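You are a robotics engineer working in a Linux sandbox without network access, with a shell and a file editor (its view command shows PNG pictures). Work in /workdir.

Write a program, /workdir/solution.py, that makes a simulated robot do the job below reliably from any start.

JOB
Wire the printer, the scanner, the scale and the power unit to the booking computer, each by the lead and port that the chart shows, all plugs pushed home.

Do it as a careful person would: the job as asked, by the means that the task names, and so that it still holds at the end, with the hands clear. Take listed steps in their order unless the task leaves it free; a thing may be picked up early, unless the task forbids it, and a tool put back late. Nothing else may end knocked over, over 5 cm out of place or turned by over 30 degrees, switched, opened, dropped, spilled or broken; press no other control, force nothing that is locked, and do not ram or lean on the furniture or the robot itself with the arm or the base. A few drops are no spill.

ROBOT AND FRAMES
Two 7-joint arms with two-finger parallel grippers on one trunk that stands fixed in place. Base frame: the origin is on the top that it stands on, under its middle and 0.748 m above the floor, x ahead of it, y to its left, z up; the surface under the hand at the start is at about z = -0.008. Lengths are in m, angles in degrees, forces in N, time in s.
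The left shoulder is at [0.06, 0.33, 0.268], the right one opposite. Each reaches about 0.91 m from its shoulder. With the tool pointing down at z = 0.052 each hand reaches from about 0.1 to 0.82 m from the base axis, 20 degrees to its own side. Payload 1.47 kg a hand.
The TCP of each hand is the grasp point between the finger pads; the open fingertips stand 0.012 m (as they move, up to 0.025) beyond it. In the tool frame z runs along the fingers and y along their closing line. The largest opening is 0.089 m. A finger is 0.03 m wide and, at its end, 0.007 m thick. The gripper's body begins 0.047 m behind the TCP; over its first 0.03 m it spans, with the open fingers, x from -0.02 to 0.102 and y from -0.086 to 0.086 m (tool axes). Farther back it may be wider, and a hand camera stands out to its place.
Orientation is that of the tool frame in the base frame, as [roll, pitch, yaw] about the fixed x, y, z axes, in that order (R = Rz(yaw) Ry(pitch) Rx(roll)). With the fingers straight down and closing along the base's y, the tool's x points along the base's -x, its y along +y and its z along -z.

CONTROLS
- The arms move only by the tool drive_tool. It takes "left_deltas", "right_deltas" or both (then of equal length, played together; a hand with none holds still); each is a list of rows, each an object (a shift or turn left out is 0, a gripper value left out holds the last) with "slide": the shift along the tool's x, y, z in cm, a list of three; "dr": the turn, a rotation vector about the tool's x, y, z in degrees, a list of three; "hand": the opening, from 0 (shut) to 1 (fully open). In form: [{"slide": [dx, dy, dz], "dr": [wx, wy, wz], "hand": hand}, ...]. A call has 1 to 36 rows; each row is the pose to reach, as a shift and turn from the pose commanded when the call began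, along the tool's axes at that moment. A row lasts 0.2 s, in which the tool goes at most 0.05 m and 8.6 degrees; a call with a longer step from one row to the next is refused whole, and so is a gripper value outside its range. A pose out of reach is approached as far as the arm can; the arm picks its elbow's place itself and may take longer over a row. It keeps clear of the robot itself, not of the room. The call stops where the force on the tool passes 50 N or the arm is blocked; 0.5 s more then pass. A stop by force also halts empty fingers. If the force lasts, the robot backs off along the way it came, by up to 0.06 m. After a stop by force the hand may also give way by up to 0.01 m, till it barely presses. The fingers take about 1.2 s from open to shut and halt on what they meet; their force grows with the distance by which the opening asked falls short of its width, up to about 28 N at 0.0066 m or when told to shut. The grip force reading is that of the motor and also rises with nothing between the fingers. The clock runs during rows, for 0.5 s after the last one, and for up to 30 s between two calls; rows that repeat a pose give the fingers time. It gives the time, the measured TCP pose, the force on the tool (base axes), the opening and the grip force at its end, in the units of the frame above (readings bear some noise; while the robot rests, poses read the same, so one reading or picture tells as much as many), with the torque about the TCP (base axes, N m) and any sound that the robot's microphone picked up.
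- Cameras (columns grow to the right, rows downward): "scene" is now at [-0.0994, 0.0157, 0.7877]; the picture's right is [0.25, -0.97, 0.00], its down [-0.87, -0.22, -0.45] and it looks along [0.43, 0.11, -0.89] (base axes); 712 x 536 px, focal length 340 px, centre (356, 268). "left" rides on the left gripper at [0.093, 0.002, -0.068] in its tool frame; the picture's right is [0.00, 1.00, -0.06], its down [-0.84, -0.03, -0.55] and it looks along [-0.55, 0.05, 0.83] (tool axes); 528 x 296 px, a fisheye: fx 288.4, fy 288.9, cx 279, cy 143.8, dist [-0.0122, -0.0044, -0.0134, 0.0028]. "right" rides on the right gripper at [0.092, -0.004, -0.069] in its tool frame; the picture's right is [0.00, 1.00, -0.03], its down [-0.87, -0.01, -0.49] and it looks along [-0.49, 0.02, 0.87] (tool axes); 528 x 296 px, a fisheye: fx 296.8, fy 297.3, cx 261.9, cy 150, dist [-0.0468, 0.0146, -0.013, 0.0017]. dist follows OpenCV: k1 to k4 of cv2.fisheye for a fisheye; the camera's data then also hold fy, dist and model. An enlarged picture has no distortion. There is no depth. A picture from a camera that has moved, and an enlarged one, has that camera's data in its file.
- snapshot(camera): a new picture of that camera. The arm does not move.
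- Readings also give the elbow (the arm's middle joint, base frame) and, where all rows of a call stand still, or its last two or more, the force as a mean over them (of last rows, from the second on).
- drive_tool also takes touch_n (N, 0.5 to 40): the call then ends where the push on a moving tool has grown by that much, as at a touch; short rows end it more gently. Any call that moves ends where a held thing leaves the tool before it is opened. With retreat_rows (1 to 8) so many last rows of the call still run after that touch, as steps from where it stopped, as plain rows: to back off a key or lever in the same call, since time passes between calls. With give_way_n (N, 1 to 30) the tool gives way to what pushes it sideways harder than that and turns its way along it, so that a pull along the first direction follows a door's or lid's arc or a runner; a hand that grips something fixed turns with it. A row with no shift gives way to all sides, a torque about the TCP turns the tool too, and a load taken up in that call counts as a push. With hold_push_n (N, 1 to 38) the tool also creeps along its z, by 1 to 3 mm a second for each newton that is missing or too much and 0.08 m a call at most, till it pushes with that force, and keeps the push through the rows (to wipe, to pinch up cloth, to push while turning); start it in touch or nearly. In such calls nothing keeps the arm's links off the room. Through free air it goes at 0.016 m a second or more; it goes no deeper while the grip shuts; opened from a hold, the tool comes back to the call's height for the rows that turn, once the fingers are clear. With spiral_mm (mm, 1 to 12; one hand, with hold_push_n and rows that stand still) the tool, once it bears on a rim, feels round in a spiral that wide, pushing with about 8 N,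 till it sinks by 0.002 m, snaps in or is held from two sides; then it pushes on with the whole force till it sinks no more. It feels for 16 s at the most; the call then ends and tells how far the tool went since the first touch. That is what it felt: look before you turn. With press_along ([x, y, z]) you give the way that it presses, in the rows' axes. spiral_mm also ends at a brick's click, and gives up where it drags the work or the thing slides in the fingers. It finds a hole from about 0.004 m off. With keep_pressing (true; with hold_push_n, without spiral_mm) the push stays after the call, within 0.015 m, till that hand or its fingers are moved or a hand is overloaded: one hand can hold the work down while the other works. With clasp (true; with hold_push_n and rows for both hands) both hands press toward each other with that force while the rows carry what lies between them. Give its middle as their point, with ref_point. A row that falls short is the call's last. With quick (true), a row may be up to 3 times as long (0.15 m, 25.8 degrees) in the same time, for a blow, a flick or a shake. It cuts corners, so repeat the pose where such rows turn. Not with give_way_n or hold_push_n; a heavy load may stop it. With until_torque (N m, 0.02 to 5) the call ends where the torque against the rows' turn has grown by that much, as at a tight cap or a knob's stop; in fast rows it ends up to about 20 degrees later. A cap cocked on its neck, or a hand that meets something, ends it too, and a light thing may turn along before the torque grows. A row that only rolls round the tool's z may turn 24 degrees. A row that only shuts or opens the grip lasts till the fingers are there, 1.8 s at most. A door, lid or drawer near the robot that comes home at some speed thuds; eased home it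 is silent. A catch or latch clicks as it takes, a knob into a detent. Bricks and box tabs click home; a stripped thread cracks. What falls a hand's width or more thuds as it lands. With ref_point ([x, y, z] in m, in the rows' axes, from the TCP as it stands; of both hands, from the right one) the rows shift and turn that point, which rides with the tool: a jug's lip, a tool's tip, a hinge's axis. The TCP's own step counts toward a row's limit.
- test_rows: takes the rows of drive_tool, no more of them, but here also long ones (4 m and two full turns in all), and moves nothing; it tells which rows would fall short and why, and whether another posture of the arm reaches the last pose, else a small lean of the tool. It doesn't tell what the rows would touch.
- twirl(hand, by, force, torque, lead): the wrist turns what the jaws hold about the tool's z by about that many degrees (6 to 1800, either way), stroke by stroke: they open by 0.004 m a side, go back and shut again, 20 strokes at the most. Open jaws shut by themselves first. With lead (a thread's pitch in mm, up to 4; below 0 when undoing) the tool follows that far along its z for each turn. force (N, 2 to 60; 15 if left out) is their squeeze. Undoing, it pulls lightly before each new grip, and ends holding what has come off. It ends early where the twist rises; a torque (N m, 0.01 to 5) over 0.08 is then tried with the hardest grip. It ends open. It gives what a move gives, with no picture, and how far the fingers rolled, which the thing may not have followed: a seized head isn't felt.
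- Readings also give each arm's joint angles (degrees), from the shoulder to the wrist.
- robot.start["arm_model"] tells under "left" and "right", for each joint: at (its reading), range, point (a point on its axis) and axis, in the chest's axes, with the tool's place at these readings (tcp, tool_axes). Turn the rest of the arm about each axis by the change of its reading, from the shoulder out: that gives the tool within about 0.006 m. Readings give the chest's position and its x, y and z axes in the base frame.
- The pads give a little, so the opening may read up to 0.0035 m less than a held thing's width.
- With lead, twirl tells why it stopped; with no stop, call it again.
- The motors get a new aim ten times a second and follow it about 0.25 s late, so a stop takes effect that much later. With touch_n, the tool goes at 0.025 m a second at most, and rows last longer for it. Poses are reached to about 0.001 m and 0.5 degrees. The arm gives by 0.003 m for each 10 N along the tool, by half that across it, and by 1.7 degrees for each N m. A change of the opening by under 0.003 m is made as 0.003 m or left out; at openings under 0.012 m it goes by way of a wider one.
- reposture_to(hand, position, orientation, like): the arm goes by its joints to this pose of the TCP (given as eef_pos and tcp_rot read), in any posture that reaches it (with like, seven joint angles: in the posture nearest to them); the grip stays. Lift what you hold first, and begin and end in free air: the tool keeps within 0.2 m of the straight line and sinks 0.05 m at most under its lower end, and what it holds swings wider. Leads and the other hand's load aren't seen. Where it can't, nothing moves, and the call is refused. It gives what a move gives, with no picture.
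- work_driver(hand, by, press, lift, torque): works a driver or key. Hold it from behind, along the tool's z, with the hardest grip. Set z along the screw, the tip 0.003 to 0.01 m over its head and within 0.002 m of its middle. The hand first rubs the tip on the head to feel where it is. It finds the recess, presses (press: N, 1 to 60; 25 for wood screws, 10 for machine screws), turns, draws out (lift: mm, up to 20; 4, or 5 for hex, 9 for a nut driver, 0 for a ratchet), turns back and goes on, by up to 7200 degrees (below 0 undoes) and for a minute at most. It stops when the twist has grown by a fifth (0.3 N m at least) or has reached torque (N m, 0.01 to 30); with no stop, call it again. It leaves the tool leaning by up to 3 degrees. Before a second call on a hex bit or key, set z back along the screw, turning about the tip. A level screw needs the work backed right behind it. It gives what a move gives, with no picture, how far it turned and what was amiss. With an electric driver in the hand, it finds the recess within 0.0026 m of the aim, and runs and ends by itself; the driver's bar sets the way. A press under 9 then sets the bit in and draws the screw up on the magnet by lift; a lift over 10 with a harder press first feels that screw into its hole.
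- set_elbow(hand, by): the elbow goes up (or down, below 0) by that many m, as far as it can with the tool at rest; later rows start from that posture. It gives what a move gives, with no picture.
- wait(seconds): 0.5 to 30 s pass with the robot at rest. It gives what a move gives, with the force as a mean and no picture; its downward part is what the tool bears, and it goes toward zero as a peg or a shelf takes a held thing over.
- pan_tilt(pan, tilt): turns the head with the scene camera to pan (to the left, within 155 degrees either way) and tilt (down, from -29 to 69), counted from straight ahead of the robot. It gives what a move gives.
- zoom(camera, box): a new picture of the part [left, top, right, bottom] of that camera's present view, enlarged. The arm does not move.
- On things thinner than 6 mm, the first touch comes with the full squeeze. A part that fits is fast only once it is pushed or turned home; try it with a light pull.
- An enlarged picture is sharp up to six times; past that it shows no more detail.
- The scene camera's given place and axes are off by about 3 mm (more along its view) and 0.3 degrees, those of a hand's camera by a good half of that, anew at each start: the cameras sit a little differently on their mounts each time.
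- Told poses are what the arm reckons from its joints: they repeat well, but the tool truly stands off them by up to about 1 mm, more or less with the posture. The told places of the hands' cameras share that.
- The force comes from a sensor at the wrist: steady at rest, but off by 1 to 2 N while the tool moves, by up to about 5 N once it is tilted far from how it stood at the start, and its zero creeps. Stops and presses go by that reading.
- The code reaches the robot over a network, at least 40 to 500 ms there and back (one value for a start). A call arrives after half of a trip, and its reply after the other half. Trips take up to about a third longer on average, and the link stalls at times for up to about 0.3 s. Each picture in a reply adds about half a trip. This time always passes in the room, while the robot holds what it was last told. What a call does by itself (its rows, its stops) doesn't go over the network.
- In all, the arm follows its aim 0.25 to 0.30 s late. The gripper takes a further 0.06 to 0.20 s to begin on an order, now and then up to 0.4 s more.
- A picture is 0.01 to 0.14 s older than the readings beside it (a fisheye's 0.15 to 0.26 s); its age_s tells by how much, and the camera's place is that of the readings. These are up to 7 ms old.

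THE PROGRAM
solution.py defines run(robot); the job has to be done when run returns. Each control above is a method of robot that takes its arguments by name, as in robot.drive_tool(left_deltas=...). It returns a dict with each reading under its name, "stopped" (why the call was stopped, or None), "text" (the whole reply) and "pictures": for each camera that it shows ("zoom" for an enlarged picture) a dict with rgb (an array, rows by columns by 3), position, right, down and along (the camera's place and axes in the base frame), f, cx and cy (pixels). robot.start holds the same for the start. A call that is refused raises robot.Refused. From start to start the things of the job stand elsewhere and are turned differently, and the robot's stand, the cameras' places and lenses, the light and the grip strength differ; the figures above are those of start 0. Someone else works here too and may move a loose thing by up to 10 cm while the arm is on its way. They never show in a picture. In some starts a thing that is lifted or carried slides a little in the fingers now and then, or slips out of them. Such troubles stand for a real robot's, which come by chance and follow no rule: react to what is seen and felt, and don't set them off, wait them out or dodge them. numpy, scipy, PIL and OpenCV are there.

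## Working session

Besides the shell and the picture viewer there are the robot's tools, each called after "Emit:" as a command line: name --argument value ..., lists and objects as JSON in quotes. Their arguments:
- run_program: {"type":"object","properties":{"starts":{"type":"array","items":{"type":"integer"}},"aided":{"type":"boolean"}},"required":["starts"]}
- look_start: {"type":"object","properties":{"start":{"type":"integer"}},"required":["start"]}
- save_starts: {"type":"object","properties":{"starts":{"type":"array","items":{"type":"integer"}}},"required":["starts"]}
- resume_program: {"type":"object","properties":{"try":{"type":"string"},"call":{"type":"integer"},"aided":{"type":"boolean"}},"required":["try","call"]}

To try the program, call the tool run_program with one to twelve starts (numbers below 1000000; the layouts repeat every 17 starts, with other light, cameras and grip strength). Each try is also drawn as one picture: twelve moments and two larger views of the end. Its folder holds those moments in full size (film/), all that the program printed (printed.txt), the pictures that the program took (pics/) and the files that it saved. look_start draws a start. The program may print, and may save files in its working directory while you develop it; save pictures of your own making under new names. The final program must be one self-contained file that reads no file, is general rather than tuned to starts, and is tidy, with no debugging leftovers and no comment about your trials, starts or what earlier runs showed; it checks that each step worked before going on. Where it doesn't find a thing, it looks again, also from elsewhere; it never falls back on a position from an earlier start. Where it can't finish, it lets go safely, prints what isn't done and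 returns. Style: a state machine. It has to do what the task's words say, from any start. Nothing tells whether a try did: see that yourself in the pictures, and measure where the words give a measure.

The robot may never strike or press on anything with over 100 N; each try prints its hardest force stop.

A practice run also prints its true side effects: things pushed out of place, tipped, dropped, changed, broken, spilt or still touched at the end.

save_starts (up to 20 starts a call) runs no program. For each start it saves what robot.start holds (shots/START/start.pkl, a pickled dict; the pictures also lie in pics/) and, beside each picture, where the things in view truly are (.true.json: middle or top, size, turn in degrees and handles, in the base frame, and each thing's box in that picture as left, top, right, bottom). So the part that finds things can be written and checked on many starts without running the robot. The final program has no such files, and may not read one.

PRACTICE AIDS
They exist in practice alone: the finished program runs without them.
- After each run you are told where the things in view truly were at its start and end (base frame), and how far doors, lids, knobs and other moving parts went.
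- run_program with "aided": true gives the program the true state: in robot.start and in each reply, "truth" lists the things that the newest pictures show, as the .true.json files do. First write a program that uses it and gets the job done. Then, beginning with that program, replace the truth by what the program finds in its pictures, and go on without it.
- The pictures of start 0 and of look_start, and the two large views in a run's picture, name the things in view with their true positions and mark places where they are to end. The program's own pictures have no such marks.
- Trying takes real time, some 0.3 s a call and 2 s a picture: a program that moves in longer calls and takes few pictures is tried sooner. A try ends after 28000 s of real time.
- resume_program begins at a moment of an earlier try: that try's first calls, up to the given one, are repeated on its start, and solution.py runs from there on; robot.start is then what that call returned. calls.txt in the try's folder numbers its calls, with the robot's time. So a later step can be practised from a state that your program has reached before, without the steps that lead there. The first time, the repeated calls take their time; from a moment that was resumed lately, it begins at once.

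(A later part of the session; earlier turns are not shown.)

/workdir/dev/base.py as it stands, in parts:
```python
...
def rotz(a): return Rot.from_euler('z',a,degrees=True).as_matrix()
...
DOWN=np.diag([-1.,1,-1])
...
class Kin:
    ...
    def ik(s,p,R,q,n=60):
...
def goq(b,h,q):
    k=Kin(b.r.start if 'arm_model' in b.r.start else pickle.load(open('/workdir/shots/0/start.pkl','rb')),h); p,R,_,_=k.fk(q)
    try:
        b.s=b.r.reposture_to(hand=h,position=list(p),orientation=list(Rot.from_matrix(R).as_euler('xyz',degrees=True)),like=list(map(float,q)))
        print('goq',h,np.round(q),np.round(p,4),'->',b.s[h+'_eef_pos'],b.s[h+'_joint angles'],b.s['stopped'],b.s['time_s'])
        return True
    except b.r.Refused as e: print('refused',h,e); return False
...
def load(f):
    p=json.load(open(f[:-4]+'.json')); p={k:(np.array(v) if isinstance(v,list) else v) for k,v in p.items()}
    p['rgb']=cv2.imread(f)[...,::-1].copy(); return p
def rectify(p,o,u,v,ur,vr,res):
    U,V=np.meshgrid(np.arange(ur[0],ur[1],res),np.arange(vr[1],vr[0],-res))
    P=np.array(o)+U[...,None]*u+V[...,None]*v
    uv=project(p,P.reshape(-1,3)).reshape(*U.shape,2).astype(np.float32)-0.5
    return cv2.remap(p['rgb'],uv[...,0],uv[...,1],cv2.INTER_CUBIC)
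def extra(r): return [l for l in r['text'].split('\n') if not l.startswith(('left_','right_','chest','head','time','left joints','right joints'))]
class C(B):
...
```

View /workdir/tmp/a.png

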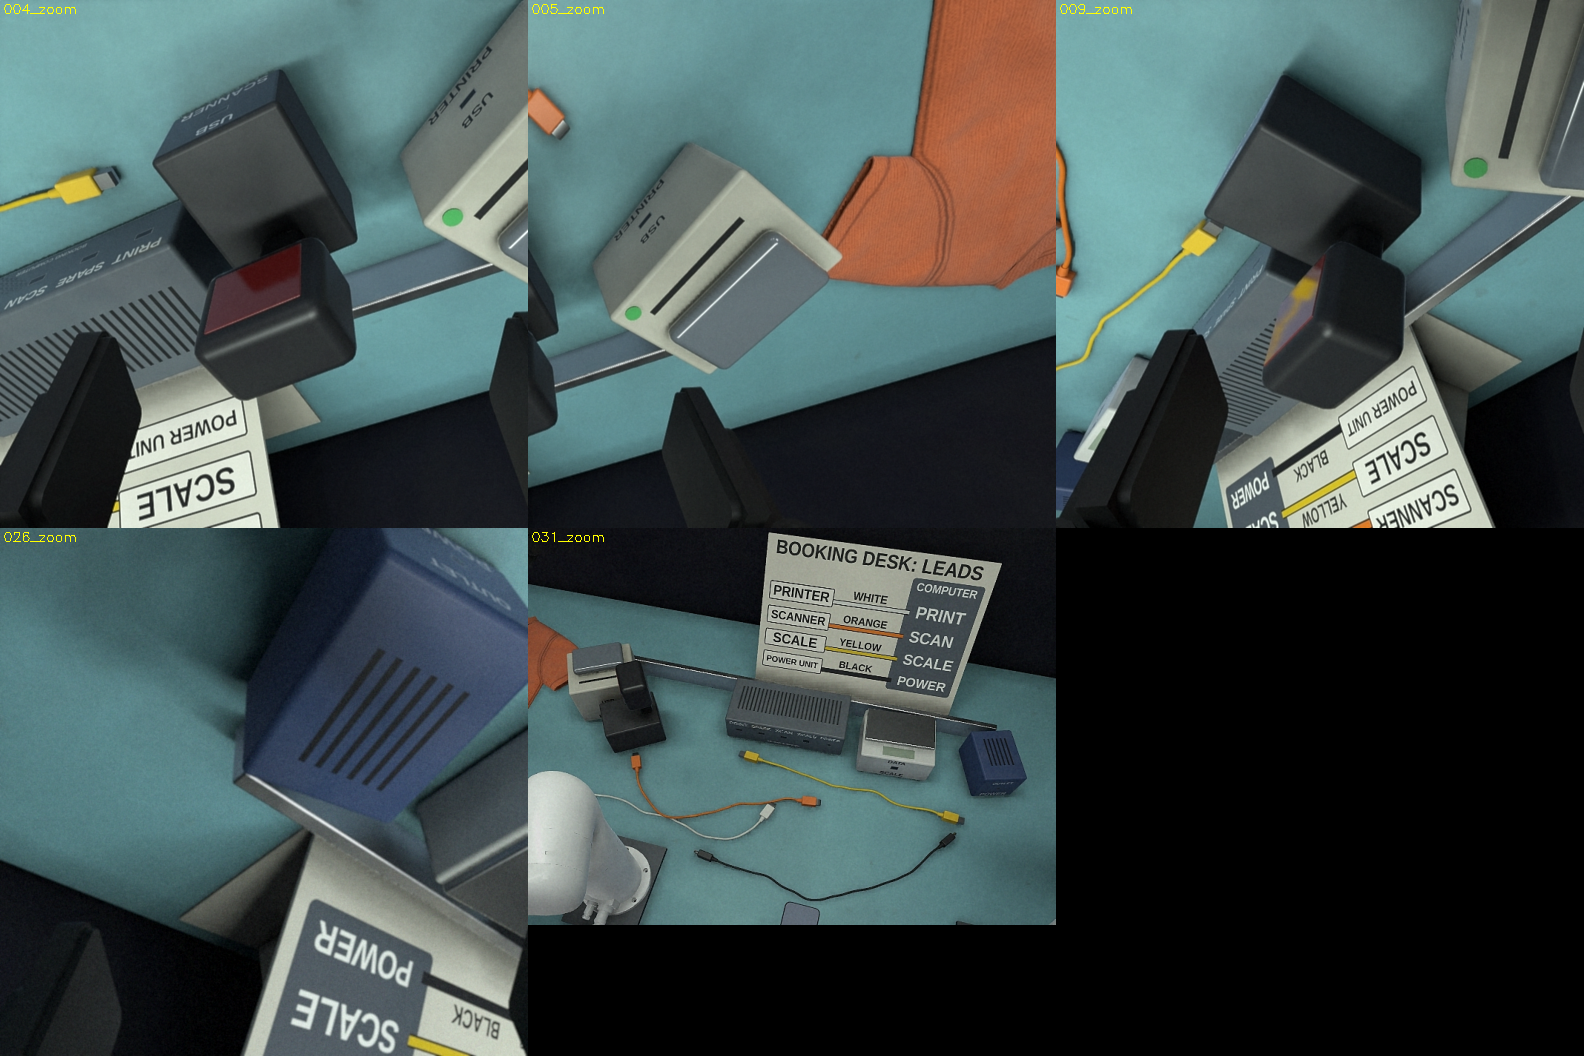

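```bash
cd /workdir; cat > tmp/r3.py <<'E'
import sys; sys.path.insert(0,'dev')
from base import *
def grid(im,ur,vr,res):
    im=im.copy()
    for x in np.arange(np.ceil(ur[0]*100),ur[1]*100-.01): 
        c=int(round((x/100-ur[0])/res)); im[:8 if x else 25,c]=(255,0,0); im[::5,c]=(255,0,0)
    for y in np.arange(np.ceil(vr[0]*100)+1,vr[1]*100):
        r=int(round((vr[1]-y/100)/res)); im[r,:8 if y else 25]=(255,0,0); im[r,::5]=(255,0,0)
    return im
def top(f,c,yaw,h,w=0.08):
    a=np.radians(yaw+90); v=np.array([np.cos(a),np.sin(a),0]); u=np.array([np.sin(a),-np.cos(a),0])
    return grid(rectify(load('runs/'+f),np.array([*c,-0.008+h]),u,v,(-w,w),(-.08,.08),1/3000),(-w,w),(-.08,.08),1/3000)[:480,:int(w*6000)]
A='010_start0/pics/';Bb='003_start0/pics/'
r1=np.hstack([top(A+'005_zoom.png',(0.442,0.469),-54,.095),top(A+'005_zoom.png',(0.442,0.469),-54,.108),top(A+'004_zoom.png',(0.403,0.295),-85,.064)])
r2=np.hstack([top(A+'004_zoom.png',(0.403,0.295),-85,.16),top(A+'009_zoom.png',(0.403,0.295),-85,.16),top(A+'026_zoom.png',(0.457,-0.296),-73,.07)])
r3=np.hstack([top(Bb+'005_zoom.png',(0.469,0.112),-87,.064,0.16),top(Bb+'006_zoom.png',(0.454,-0.111),-86,.064)])
cv2.imwrite('tmp/a.png',np.vstack([r1,r2,r3])[...,::-1])
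E
python3 tmp/r3.py
cat dev/base.py > solution.py; cat >> solution.py <<'E'
def run(robot):
    b=C(robot); h='right'; k=Kin(robot.start,h)
    r=robot.test_rows(right_deltas=[{'slide':[0,-30,20],'dr':[0,0,-70]}]); print(r)
    r=robot.test_rows(right_deltas=[{'slide':[0,-10,20]}]); print(r)
    goq(b,'left',[0,-50,0,105,0,125,-90])
    for q in ([0,-50,0,105,0,125,-140],[0,-50,0,105,0,125,0],[0,-50,0,105,0,125,140],[30,0,0,130,0,50,100],[0,-50,0,105,0,125,0],[60,20,0,110,0,50,-100],[0,-50,0,105,0,125,0],[0,-20,0,150,0,50,-160]):
        goq(b,h,q)
    for j3 in (-20,-50,30):
        q,e=k.ik(np.array([0.38,-0.33,0.15]),rotz(-20 if j3<0 else 20)@DOWN,[-j3,-20,j3,150,0,50,150*np.sign(j3)]); goq(b,h,q)
    r=robot.set_elbow(hand=h,by=0.2); print(r['right_joint angles'],r['time_s'],extra(r))
    goq(b,h,[0,-55,0,100,0,135,90]);goq(b,h,[0,-55,0,100,0,135,0]);goq(b,h,[0,-55,0,100,0,135,-90])
E
```

```text
(no output)
```

Emit:
run_program --starts '[4]'

```text
start 4: the program ran to its end; ended at 36 s after 18 calls; force stops 0; side effects: none; picture: runs/011_start4/film.png
truly, at the start (base frame, m): white lead middle [0.179, 0.044, 0.003]; white plug middle [0.252, 0.255, 0.005], turned -7.0 degrees; white plug middle [0.094, -0.167, 0.005], turned 172.0 degrees; orange lead middle [0.344, 0.012, 0.003]; orange plug middle [0.366, 0.195, 0.005], turned -39.0 degrees; orange plug middle [0.371, -0.176, 0.005], turned 145.0 degrees; yellow lead middle [0.334, -0.095, 0.004]; yellow plug middle [0.265, 0.087, 0.007], turned 27.0 degrees; yellow plug middle [0.345, -0.292, 0.007], turned 178.0 degrees; black lead middle [0.311, -0.124, 0.004]; black plug middle [0.391, 0.105, 0.006], turned -30.0 degrees; black plug middle [0.293, -0.367, 0.006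], turned -176.0 degrees; desk scale middle [0.468, -0.26, 0.035], turned -92.0 degrees; booking computer middle [0.462, -0.044, 0.032], turned -95.0 degrees; wiring chart middle [0.64, -0.117, 0.133], turned -91.0 degrees; desk scanner middle [0.479, 0.149, 0.083], turned -87.0 degrees
truly, at the end (base frame, m): white lead middle [0.179, 0.044, 0.003]; white plug middle [0.252, 0.255, 0.005], turned -7.0 degrees; white plug middle [0.094, -0.167, 0.005], turned 172.0 degrees; orange lead middle [0.344, 0.012, 0.003]; orange plug middle [0.366, 0.195, 0.005], turned -39.0 degrees; orange plug middle [0.371, -0.176, 0.005], turned 145.0 degrees; yellow lead middle [0.334, -0.095, 0.004]; yellow plug middle [0.265, 0.087, 0.007], turned 27.0 degrees; yellow plug middle [0.345, -0.292, 0.007], turned 178.0 degrees; black lead middle [0.311, -0.124, 0.004]; black plug middle [0.391, 0.105, 0.006], turned -30.0 degrees; black plug middle [0.293, -0.367, 0.006], turned -176.0 degrees; desk scale middle [0.468, -0.26, 0.035], turned -92.0 degrees; power unit middle [0.451, -0.438, 0.035], turned -93.0 degrees; booking computer middle [0.462, -0.044, 0.032], turned -95.0 degrees; wiring chart middle [0.64, -0.117, 0.133], turned -91.0 degrees
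ts end (1 is at the shoulder); short by 0.126 m and 24.0 degrees; another posture of the arm reaches the last pose)', 'right hand would fall short': 'row 1 (row 1: joint 2, 7 at its end (1 is at the shoulder); short by 0.126 m and 24.0 degrees; another posture of the arm reaches the last pose)', 'pictures': {}}
{'stopped': None, 'text': 'every row is in reach', 'every row is in reach': '', 'pictures': {}}
goq left [  0 -50   0 105   0 125 -90] [0.1814 0.33   0.5099] -> [0.1806, 0.33, 0.5098] [0.2, -50.1, 0.0, 105.1, -0.1, 125.0, -90.0] None 2.1
goq right [   0  -50    0  105    0  125 -140] [ 0.1815 -0.33    0.5099] -> [0.1808, -0.3306, 0.5102] [0.0, -50.1, 0.0, 105.0, -0.1, 125.0, -139.9] None 4.2
goq right [  0 -50   0 105   0 125   0] [ 0.1814 -0.3299  0.5099] -> [0.1811, -0.3303, 0.5097] [0.0, -49.9, 0.0, 104.9, 0.0, 125.2, -0.1] None 7.8
goq right [  0 -50   0 105   0 125 140] [ 0.1815 -0.33    0.5099] -> [0.181, -0.3301, 0.5104] [-3.7, -50.1, 0.8, 104.9, 1.0, 125.0, 137.2] None 11.3
goq right [ 30   0   0 130   0  50 100] [ 0.4418 -0.1095  0.1537] -> [0.4421, -0.1094, 0.1532] [26.3, 0.2, 3.8, 129.8, -0.3, 50.2, 100.2] None 13.6
goq right [  0 -50   0 105   0 125   0] [ 0.1814 -0.3299  0.5099] -> [0.1814, -0.33, 0.5103] [-0.1, -49.9, 0.1, 104.9, -0.1, 125.0, 0.0] None 16.4
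goq right [  60   20    0  110    0   50 -100] [0.329  0.1358 0.1181] -> [0.3289, 0.1364, 0.1184] [60.2, 20.1, -0.2, 109.8, 0.2, 50.2, -100.2] None 19.1
goq right [  0 -50   0 105   0 125   0] [ 0.1814 -0.3299  0.5099] -> [0.1811, -0.3301, 0.51] [-0.2, -50.1, 0.0, 105.0, 0.1, 125.0, 0.0] None 22.1
goq right [   0  -20    0  150    0   50 -160] [ 0.3974 -0.33    0.154 ] -> [0.3978, -0.3302, 0.1536] [1.9, -19.7, -1.8, 149.7, -0.9, 50.2, -159.3] None 26.0
goq right [  20.  -25.  -20.  153.  -11.   51. -152.] [ 0.38 -0.33  0.15] -> [0.3798, -0.3299, 0.15] [20.2, -24.7, -20.1, 153.2, -10.9, 50.9, -151.3] None 27.2
goq right [  51.  -35.  -50.  152.  -32.   57. -135.] [ 0.38 -0.33  0.15] -> [0.38, -0.3299, 0.15] [49.8, -34.7, -48.6, 151.8, -30.8, 56.8, -135.0] None 28.6
goq right [-30. -27.  30. 153.  17.  52. 147.] [ 0.38 -0.33  0.15] -> [0.3803, -0.3299, 0.1499] [-29.5, -26.6, 29.5, 153.0, 16.1, 51.6, 147.1] None 34.9
[-18.0, -24.6, 18.2, 153.3, 9.4, 50.4, 152.4] 36.0 ['right hand out of reach, approached as far as the arm can: row 1']
refused right it found no way there; nothing moved
refused right it found no way there; nothing moved
refused right it found no way there; nothing moved
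```

View /workdir/tmp/a.png

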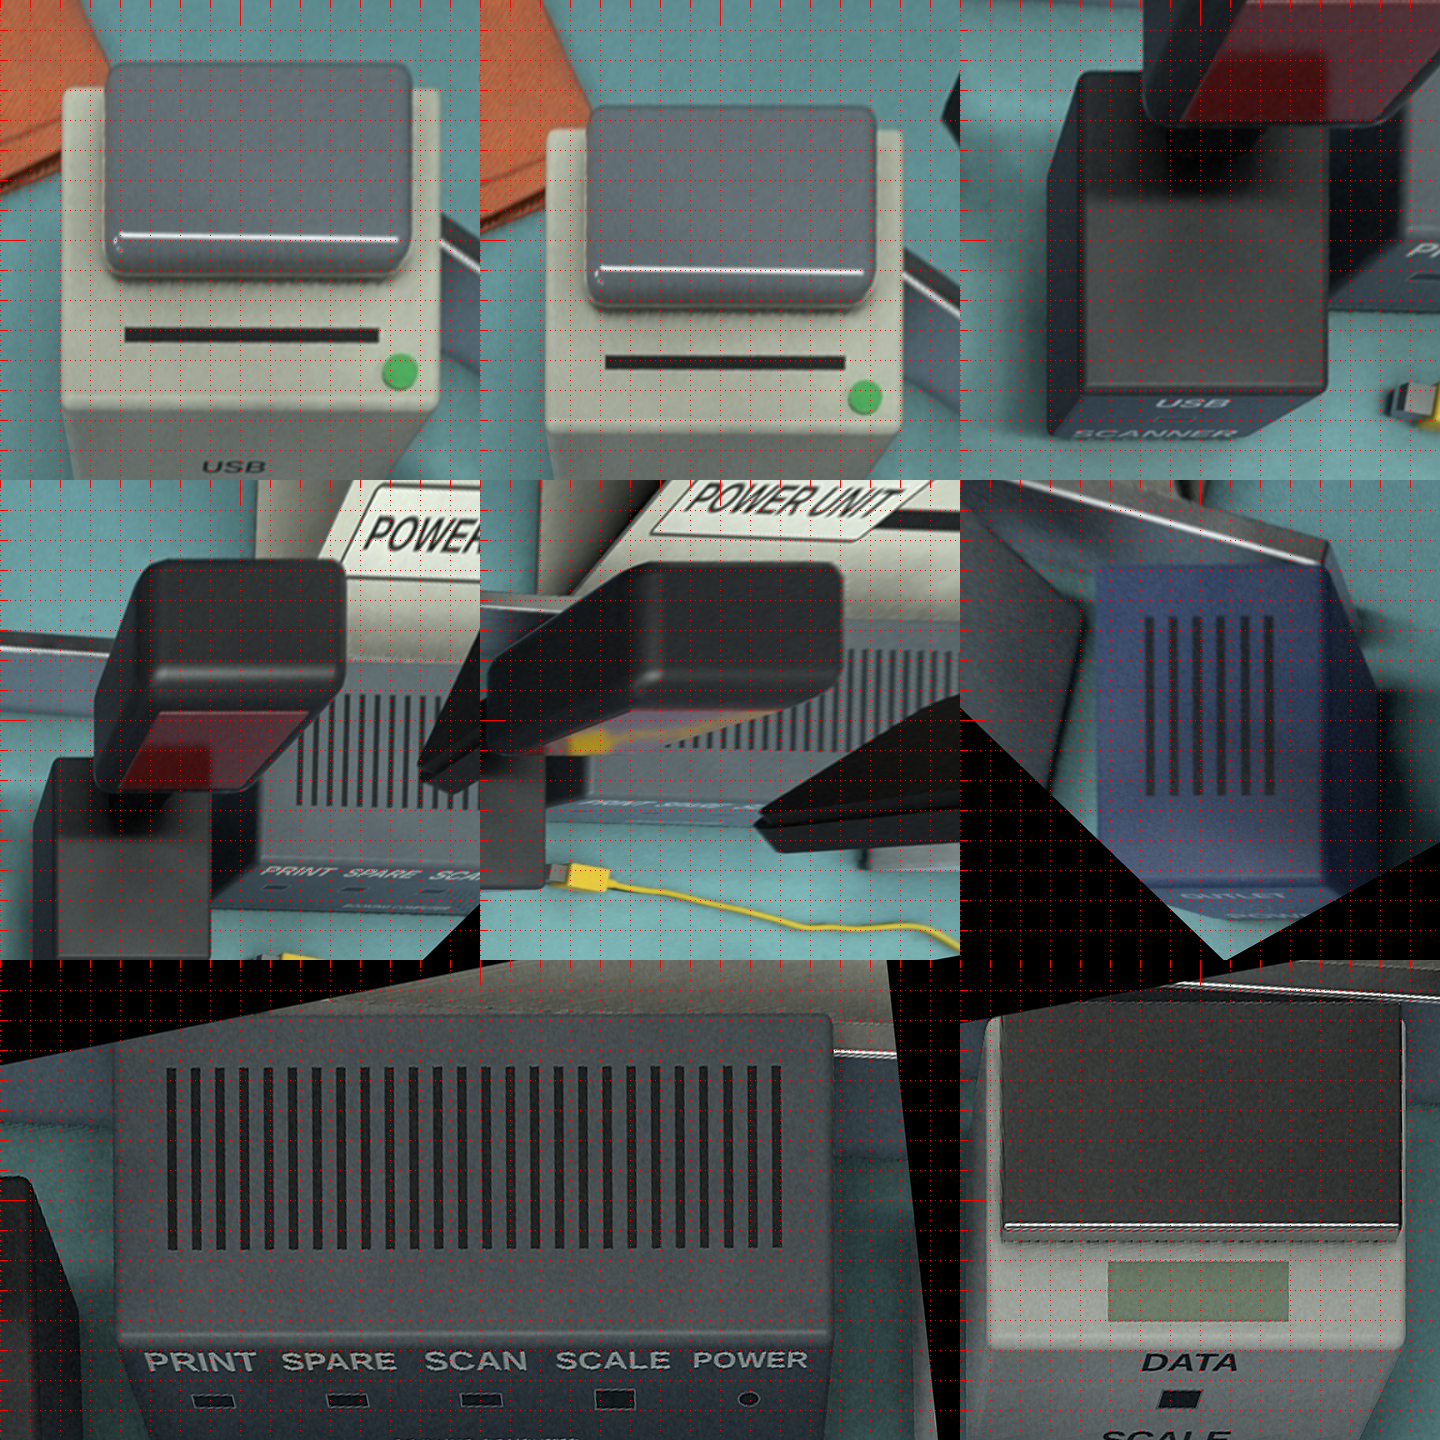

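```bash
cd /workdir && ls -la && ls dev tmp runs && cat dev/base.py
```

```text
total 44
drwxr-xr-x  8 agent agent 4096 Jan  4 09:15 .
drwxr-xr-x 22 root  root  4096 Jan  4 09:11 ..
drwxr-xr-x  2 agent agent 4096 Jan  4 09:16 dev
drwxr-xr-x  2 agent agent 4096 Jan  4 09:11 pics
drwxr-xr-x 22 agent agent 4096 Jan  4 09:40 runs
drwxr-xr-x 37 agent agent 4096 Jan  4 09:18 shots
-rw-r--r--  1 agent agent 8697 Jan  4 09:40 solution.py
drwxr-xr-x  3 agent agent 4096 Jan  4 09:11 start0
drwxr-xr-x  2 agent agent 4096 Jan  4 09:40 tmp
dev:
base.py
mont.py

runs:
002_start6
003_start0
005_start1
005_start10
005_start12
005_start16
005_start2
005_start3
005_start4
005_start5
005_start6
005_start7
005_start8
005_start9
006_start0
007_start0
008_start0
009_start0
010_start0
011_start4

tmp:
a.png
ik1.py
m0.png
m1.png
m2.png
r1.py
r2.py
r3.py
truth.py
truth2.py
import numpy as np, cv2, pickle, time
from scipy.spatial.transform import Rotation as Rot
def rotz(a): return Rot.from_euler('z',a,degrees=True).as_matrix()
def roty(a): return Rot.from_euler('y',a,degrees=True).as_matrix()
def rotx(a): return Rot.from_euler('x',a,degrees=True).as_matrix()
DOWN=np.diag([-1.,1,-1])
def project(p,P):
    P=np.atleast_2d(P)-p['position']
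    x,y,z=P@p['right'],P@p['down'],P@p['along']
    if p.get('model')=='fisheye':
        r=np.hypot(x,y); th=np.arctan2(r,z); k=p['dist']
        d=th*(1+k[0]*th**2+k[1]*th**4+k[2]*th**6+k[3]*th**8)/np.maximum(r,1e-9)
        return np.stack([p['cx']+p['f']*x*d,p['cy']+p['fy']*y*d],1)
    return np.stack([p['cx']+p['f']*x/z,p['cy']+p.get('fy',p['f'])*y/z],1)
class B:
    def __init__(s,robot): s.r=robot; s.s=robot.start; s.n=0
    def pose(s,h): return np.array(s.s[h+'_eef_pos']),Rot.from_euler('xyz',s.s[h+'_tcp_rot'],degrees=True).as_matrix()
    def move(s,h,p=None,R=None,hand=None,step=0.04,hold=1,**kw):
        p0,R0=s.pose(h)
        if p is None:p=p0
        if R is None:R=R0
        d=R0.T@(np.array(p)-p0); w=Rot.from_matrix(R0.T@R).as_rotvec(degrees=True)
        n=int(max(1,np.ceil(np.linalg.norm(d)/step),np.ceil(np.linalg.norm(w)/7.5)))
        rows=[{'slide':list(d*100*(i+1)/n),'dr':list(w*(i+1)/n)} for i in range(n)]
        rows+=[dict(rows[-1]) for _ in range(hold)]
        if hand is not None:
            for r in rows:r['hand']=hand
        s.s=s.r.drive_tool(**{h+'_deltas':rows},**kw)
        print('move',h,np.round(p,4),'->',s.s[h+'_eef_pos'],s.s[h+'_tcp_rot'],s.s[h+'_ft_force'],s.s[h+'_finger_gap'],s.s['stopped'],s.s[h+'_joint angles'],list(s.s.get('pictures',{})))
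        return s.s
    def snap(s,c,name=None):
        r=s.r.snapshot(camera=c); p=r['pictures'][c]; s.save(r,name); return p
    def save(s,r,name):
        if name: pickle.dump(r,open(name+'.pkl','wb'))
    def zoom(s,c,view,P,k,name=None):
        u,v=project(view,P)[0]; H,W=view['rgb'].shape[:2]; w,h=W/k/2,H/k/2
        u=np.clip(u,w,W-w);v=np.clip(v,h,H-h)
        r=s.r.zoom(camera=c,box=[int(u-w),int(v-h),int(u+w),int(v+h)]); s.save(r,name); return r['pictures']['zoom']
def rodr(a,t):
    K=np.array([[0,-a[2],a[1]],[a[2],0,-a[0]],[-a[1],a[0],0]]); return np.eye(3)+np.sin(t)*K+(1-np.cos(t))*K@K
class Kin:
    def __init__(s,start,h):
        m=start['arm_model'][h]; c=np.array(start['chest position'])
        s.at=np.array(m['at']); s.rng=np.array(m['range']); s.pt=np.array(m['point'])+c; s.ax=np.array(m['axis']); s.ax/=np.linalg.norm(s.ax,axis=1)[:,None]
        s.tcp=np.array(m['tcp'])+c; s.R=np.array(m['tool_axes']).T
    def fk(s,q):
        R=np.eye(3);t=np.zeros(3);P=[];A=[]
        for i in range(7):
            P.append(R@s.pt[i]+t);A.append(R@s.ax[i])
            Ri=rodr(s.ax[i],np.radians(q[i]-s.at[i])); t=t+R@(s.pt[i]-Ri@s.pt[i]); R=R@Ri
        return R@s.tcp+t,R@s.R,np.array(P),np.array(A)
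    def ik(s,p,R,q,n=60):
        q=np.array(q,float)
        for _ in range(n):
            p1,R1,P,A=s.fk(q); e=np.r_[p-p1,0.3*Rot.from_matrix(R@R1.T).as_rotvec()]
            if np.linalg.norm(e)<1e-5:break
            J=np.vstack([np.cross(A,p1-P).T,0.3*A.T]); W=np.array([1,1,.1,1,1,1,1]);J=J*W
            dq=np.degrees(W*(J.T@np.linalg.solve(J@J.T+1e-4*np.eye(6),e))); dq*=min(1,15/np.abs(dq).max())
            q=np.clip(q+dq,s.rng[:,0],s.rng[:,1])
        return q,np.linalg.norm(e)
def goq(b,h,q):
    k=Kin(b.r.start if 'arm_model' in b.r.start else pickle.load(open('/workdir/shots/0/start.pkl','rb')),h); p,R,_,_=k.fk(q)
    try:
        b.s=b.r.reposture_to(hand=h,position=list(p),orientation=list(Rot.from_matrix(R).as_euler('xyz',degrees=True)),like=list(map(float,q)))
        print('goq',h,np.round(q),np.round(p,4),'->',b.s[h+'_eef_pos'],b.s[h+'_joint angles'],b.s['stopped'],b.s['time_s'])
        return True
    except b.r.Refused as e: print('refused',h,e); return False
import json
def load(f):
    p=json.load(open(f[:-4]+'.json')); p={k:(np.array(v) if isinstance(v,list) else v) for k,v in p.items()}
    p['rgb']=cv2.imread(f)[...,::-1].copy(); return p
def rectify(p,o,u,v,ur,vr,res):
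    U,V=np.meshgrid(np.arange(ur[0],ur[1],res),np.arange(vr[1],vr[0],-res))
    P=np.array(o)+U[...,None]*u+V[...,None]*v
    uv=project(p,P.reshape(-1,3)).reshape(*U.shape,2).astype(np.float32)-0.5
    return cv2.remap(p['rgb'],uv[...,0],uv[...,1],cv2.INTER_CUBIC)
def extra(r): return [l for l in r['text'].split('\n') if not l.startswith(('left_','right_','chest','head','time','left joints','right joints'))]
class C(B):
    def __init__(s,robot):
        B.__init__(s,robot); s.cmd={h:s.pose(h) for h in('left','right')}
    def move(s,h,p=None,R=None,hand=None,step=0.04,hold=1,quiet=False,**kw):
        p0,R0=s.cmd[h]
        p=p0 if p is None else np.array(p,float)
        if R is None:R=R0
        d=R0.T@(p-p0); w=Rot.from_matrix(R0.T@R).as_rotvec(degrees=True)
        n=int(max(1,np.ceil(np.linalg.norm(d)/step),np.ceil(np.linalg.norm(w)/7.5)))
        if n+hold>36:
            s.move(h,(p+p0)/2,R0@Rot.from_rotvec(w/2,degrees=True).as_matrix(),hand,step,0,True,**kw)
            if s.s['stopped']: print(s.s['stopped']); return s.s
            return s.move(h,p,R,hand,step,hold,quiet,**kw)
        rows=[{'slide':list(d*100*(i+1)/n),'dr':list(w*(i+1)/n)} for i in range(n)]
        rows+=[dict(rows[-1]) for _ in range(hold)]
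        if hand is not None:
            for r in rows:r['hand']=hand
        s.s=s.r.drive_tool(**{h+'_deltas':rows},**kw)
        pm,Rm=s.pose(h)
        s.cmd[h]=(pm,Rm) if s.s['stopped'] or 'hold_push_n' in kw else (p,R)
        if not quiet or s.s['stopped']: print(h[0],np.round(p*1000,1).tolist(),'e',np.round((pm-p)*1000,1).tolist(),np.round(Rot.from_matrix(Rm@R.T).as_rotvec(degrees=True),1).tolist(),'F',s.s[h+'_ft_force'],s.s[h+'_finger_gap'],s.s['stopped'] or '',extra(s.s) or '')
        return s.s
def show(r,names):
    for t in r['truth']:
        if any(n in t['name'] for n in names) and 'lead' not in t['name']: print('   ',t['name'],t['centre'],t.get('yaw'),t.get('tilt'))
def find(r,name,near=None):
    c=[t for t in r['truth'] if t['name']==name]
    if near is not None: c.sort(key=lambda t:np.linalg.norm(np.array(t['centre'][:2])-near[:2]))
    return np.array(c[0]['centre']),c[0]['yaw']+90
def pick(b,h,c,hd,tilt=0,z0=-0.008,back=0.004):
    R=rotz(hd)@roty(-tilt)@DOWN; d=rotz(hd)[:,0]
    g=np.array([c[0],c[1],z0+0.001+0.012*np.sin(np.radians(abs(tilt)))])-back*d
    p=g-0.025*R[:,2]
    b.move(h,p+[0,0,0.06],R,hand=0.35,quiet=True,hold=3)
    b.move(h,p,R,step=0.01,quiet=True)
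    b.move(h,p,R,hand=0,hold=5)
    pm,Rm=b.pose(h); off=rotz(hd).T@(pm-c)
    b.move(h,p+[0,0,0.04],R,step=0.01,quiet=True)
    return off
LOG=[]
def fpush(b,h,t,R,Z,down,depth,fmax=34,ratio=1.0):
    """t: TCP place with the tip at the face"""
    n=Z[:,0]
    b.move(h,t-0.002*n,R,step=0.005,quiet=True)
    c=t-0.002*n; Rc=R
    for _ in range(2):
        pm,Rm=b.pose(h); c=c+(t-0.002*n-pm); Rc=R@Rm.T@Rc; b.move(h,c,Rc,hold=3,quiet=True)
    F0=np.array(b.s[h+'_ft_force']); LOG.append((h,c,Rc,b.s,True))
    for i in range(60):
        pm,Rm=b.pose(h); F=Z.T@(np.array(b.s[h+'_ft_force'])-F0); x=Z.T@(pm-t)*1000
        print('  ',x.round(1).tolist(),F.round(1).tolist(),[e for e in extra(b.s) if 'heard' in e] or '')
        if 'snap' in b.s['text'] or 'click' in b.s['text'] or -F[0]>fmax or x[0]>depth: break
        want=min(down,max(0,-F[0]*ratio))
        c=c+Z@np.array([0.0015,0.0003*F[1],0.0002*(F[2]-want)])
        Rc=Rot.from_rotvec(0.7*Rot.from_matrix(R@Rm.T).as_rotvec()).as_matrix()@Rc
        b.move(h,c,Rc,hold=2,quiet=True); LOG.append((h,c,Rc,b.s,False))
        if b.s['stopped']: c,Rc=b.cmd[h]
    b.move(h,*b.pose(h),quiet=True); b.move(h,hand=0.35,hold=4,quiet=True)
    b.move(h,b.pose(h)[0]+[0,0,0.06]-0.005*n,R,quiet=True)
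    pickle.dump(LOG,open('log.pkl','wb'))
```

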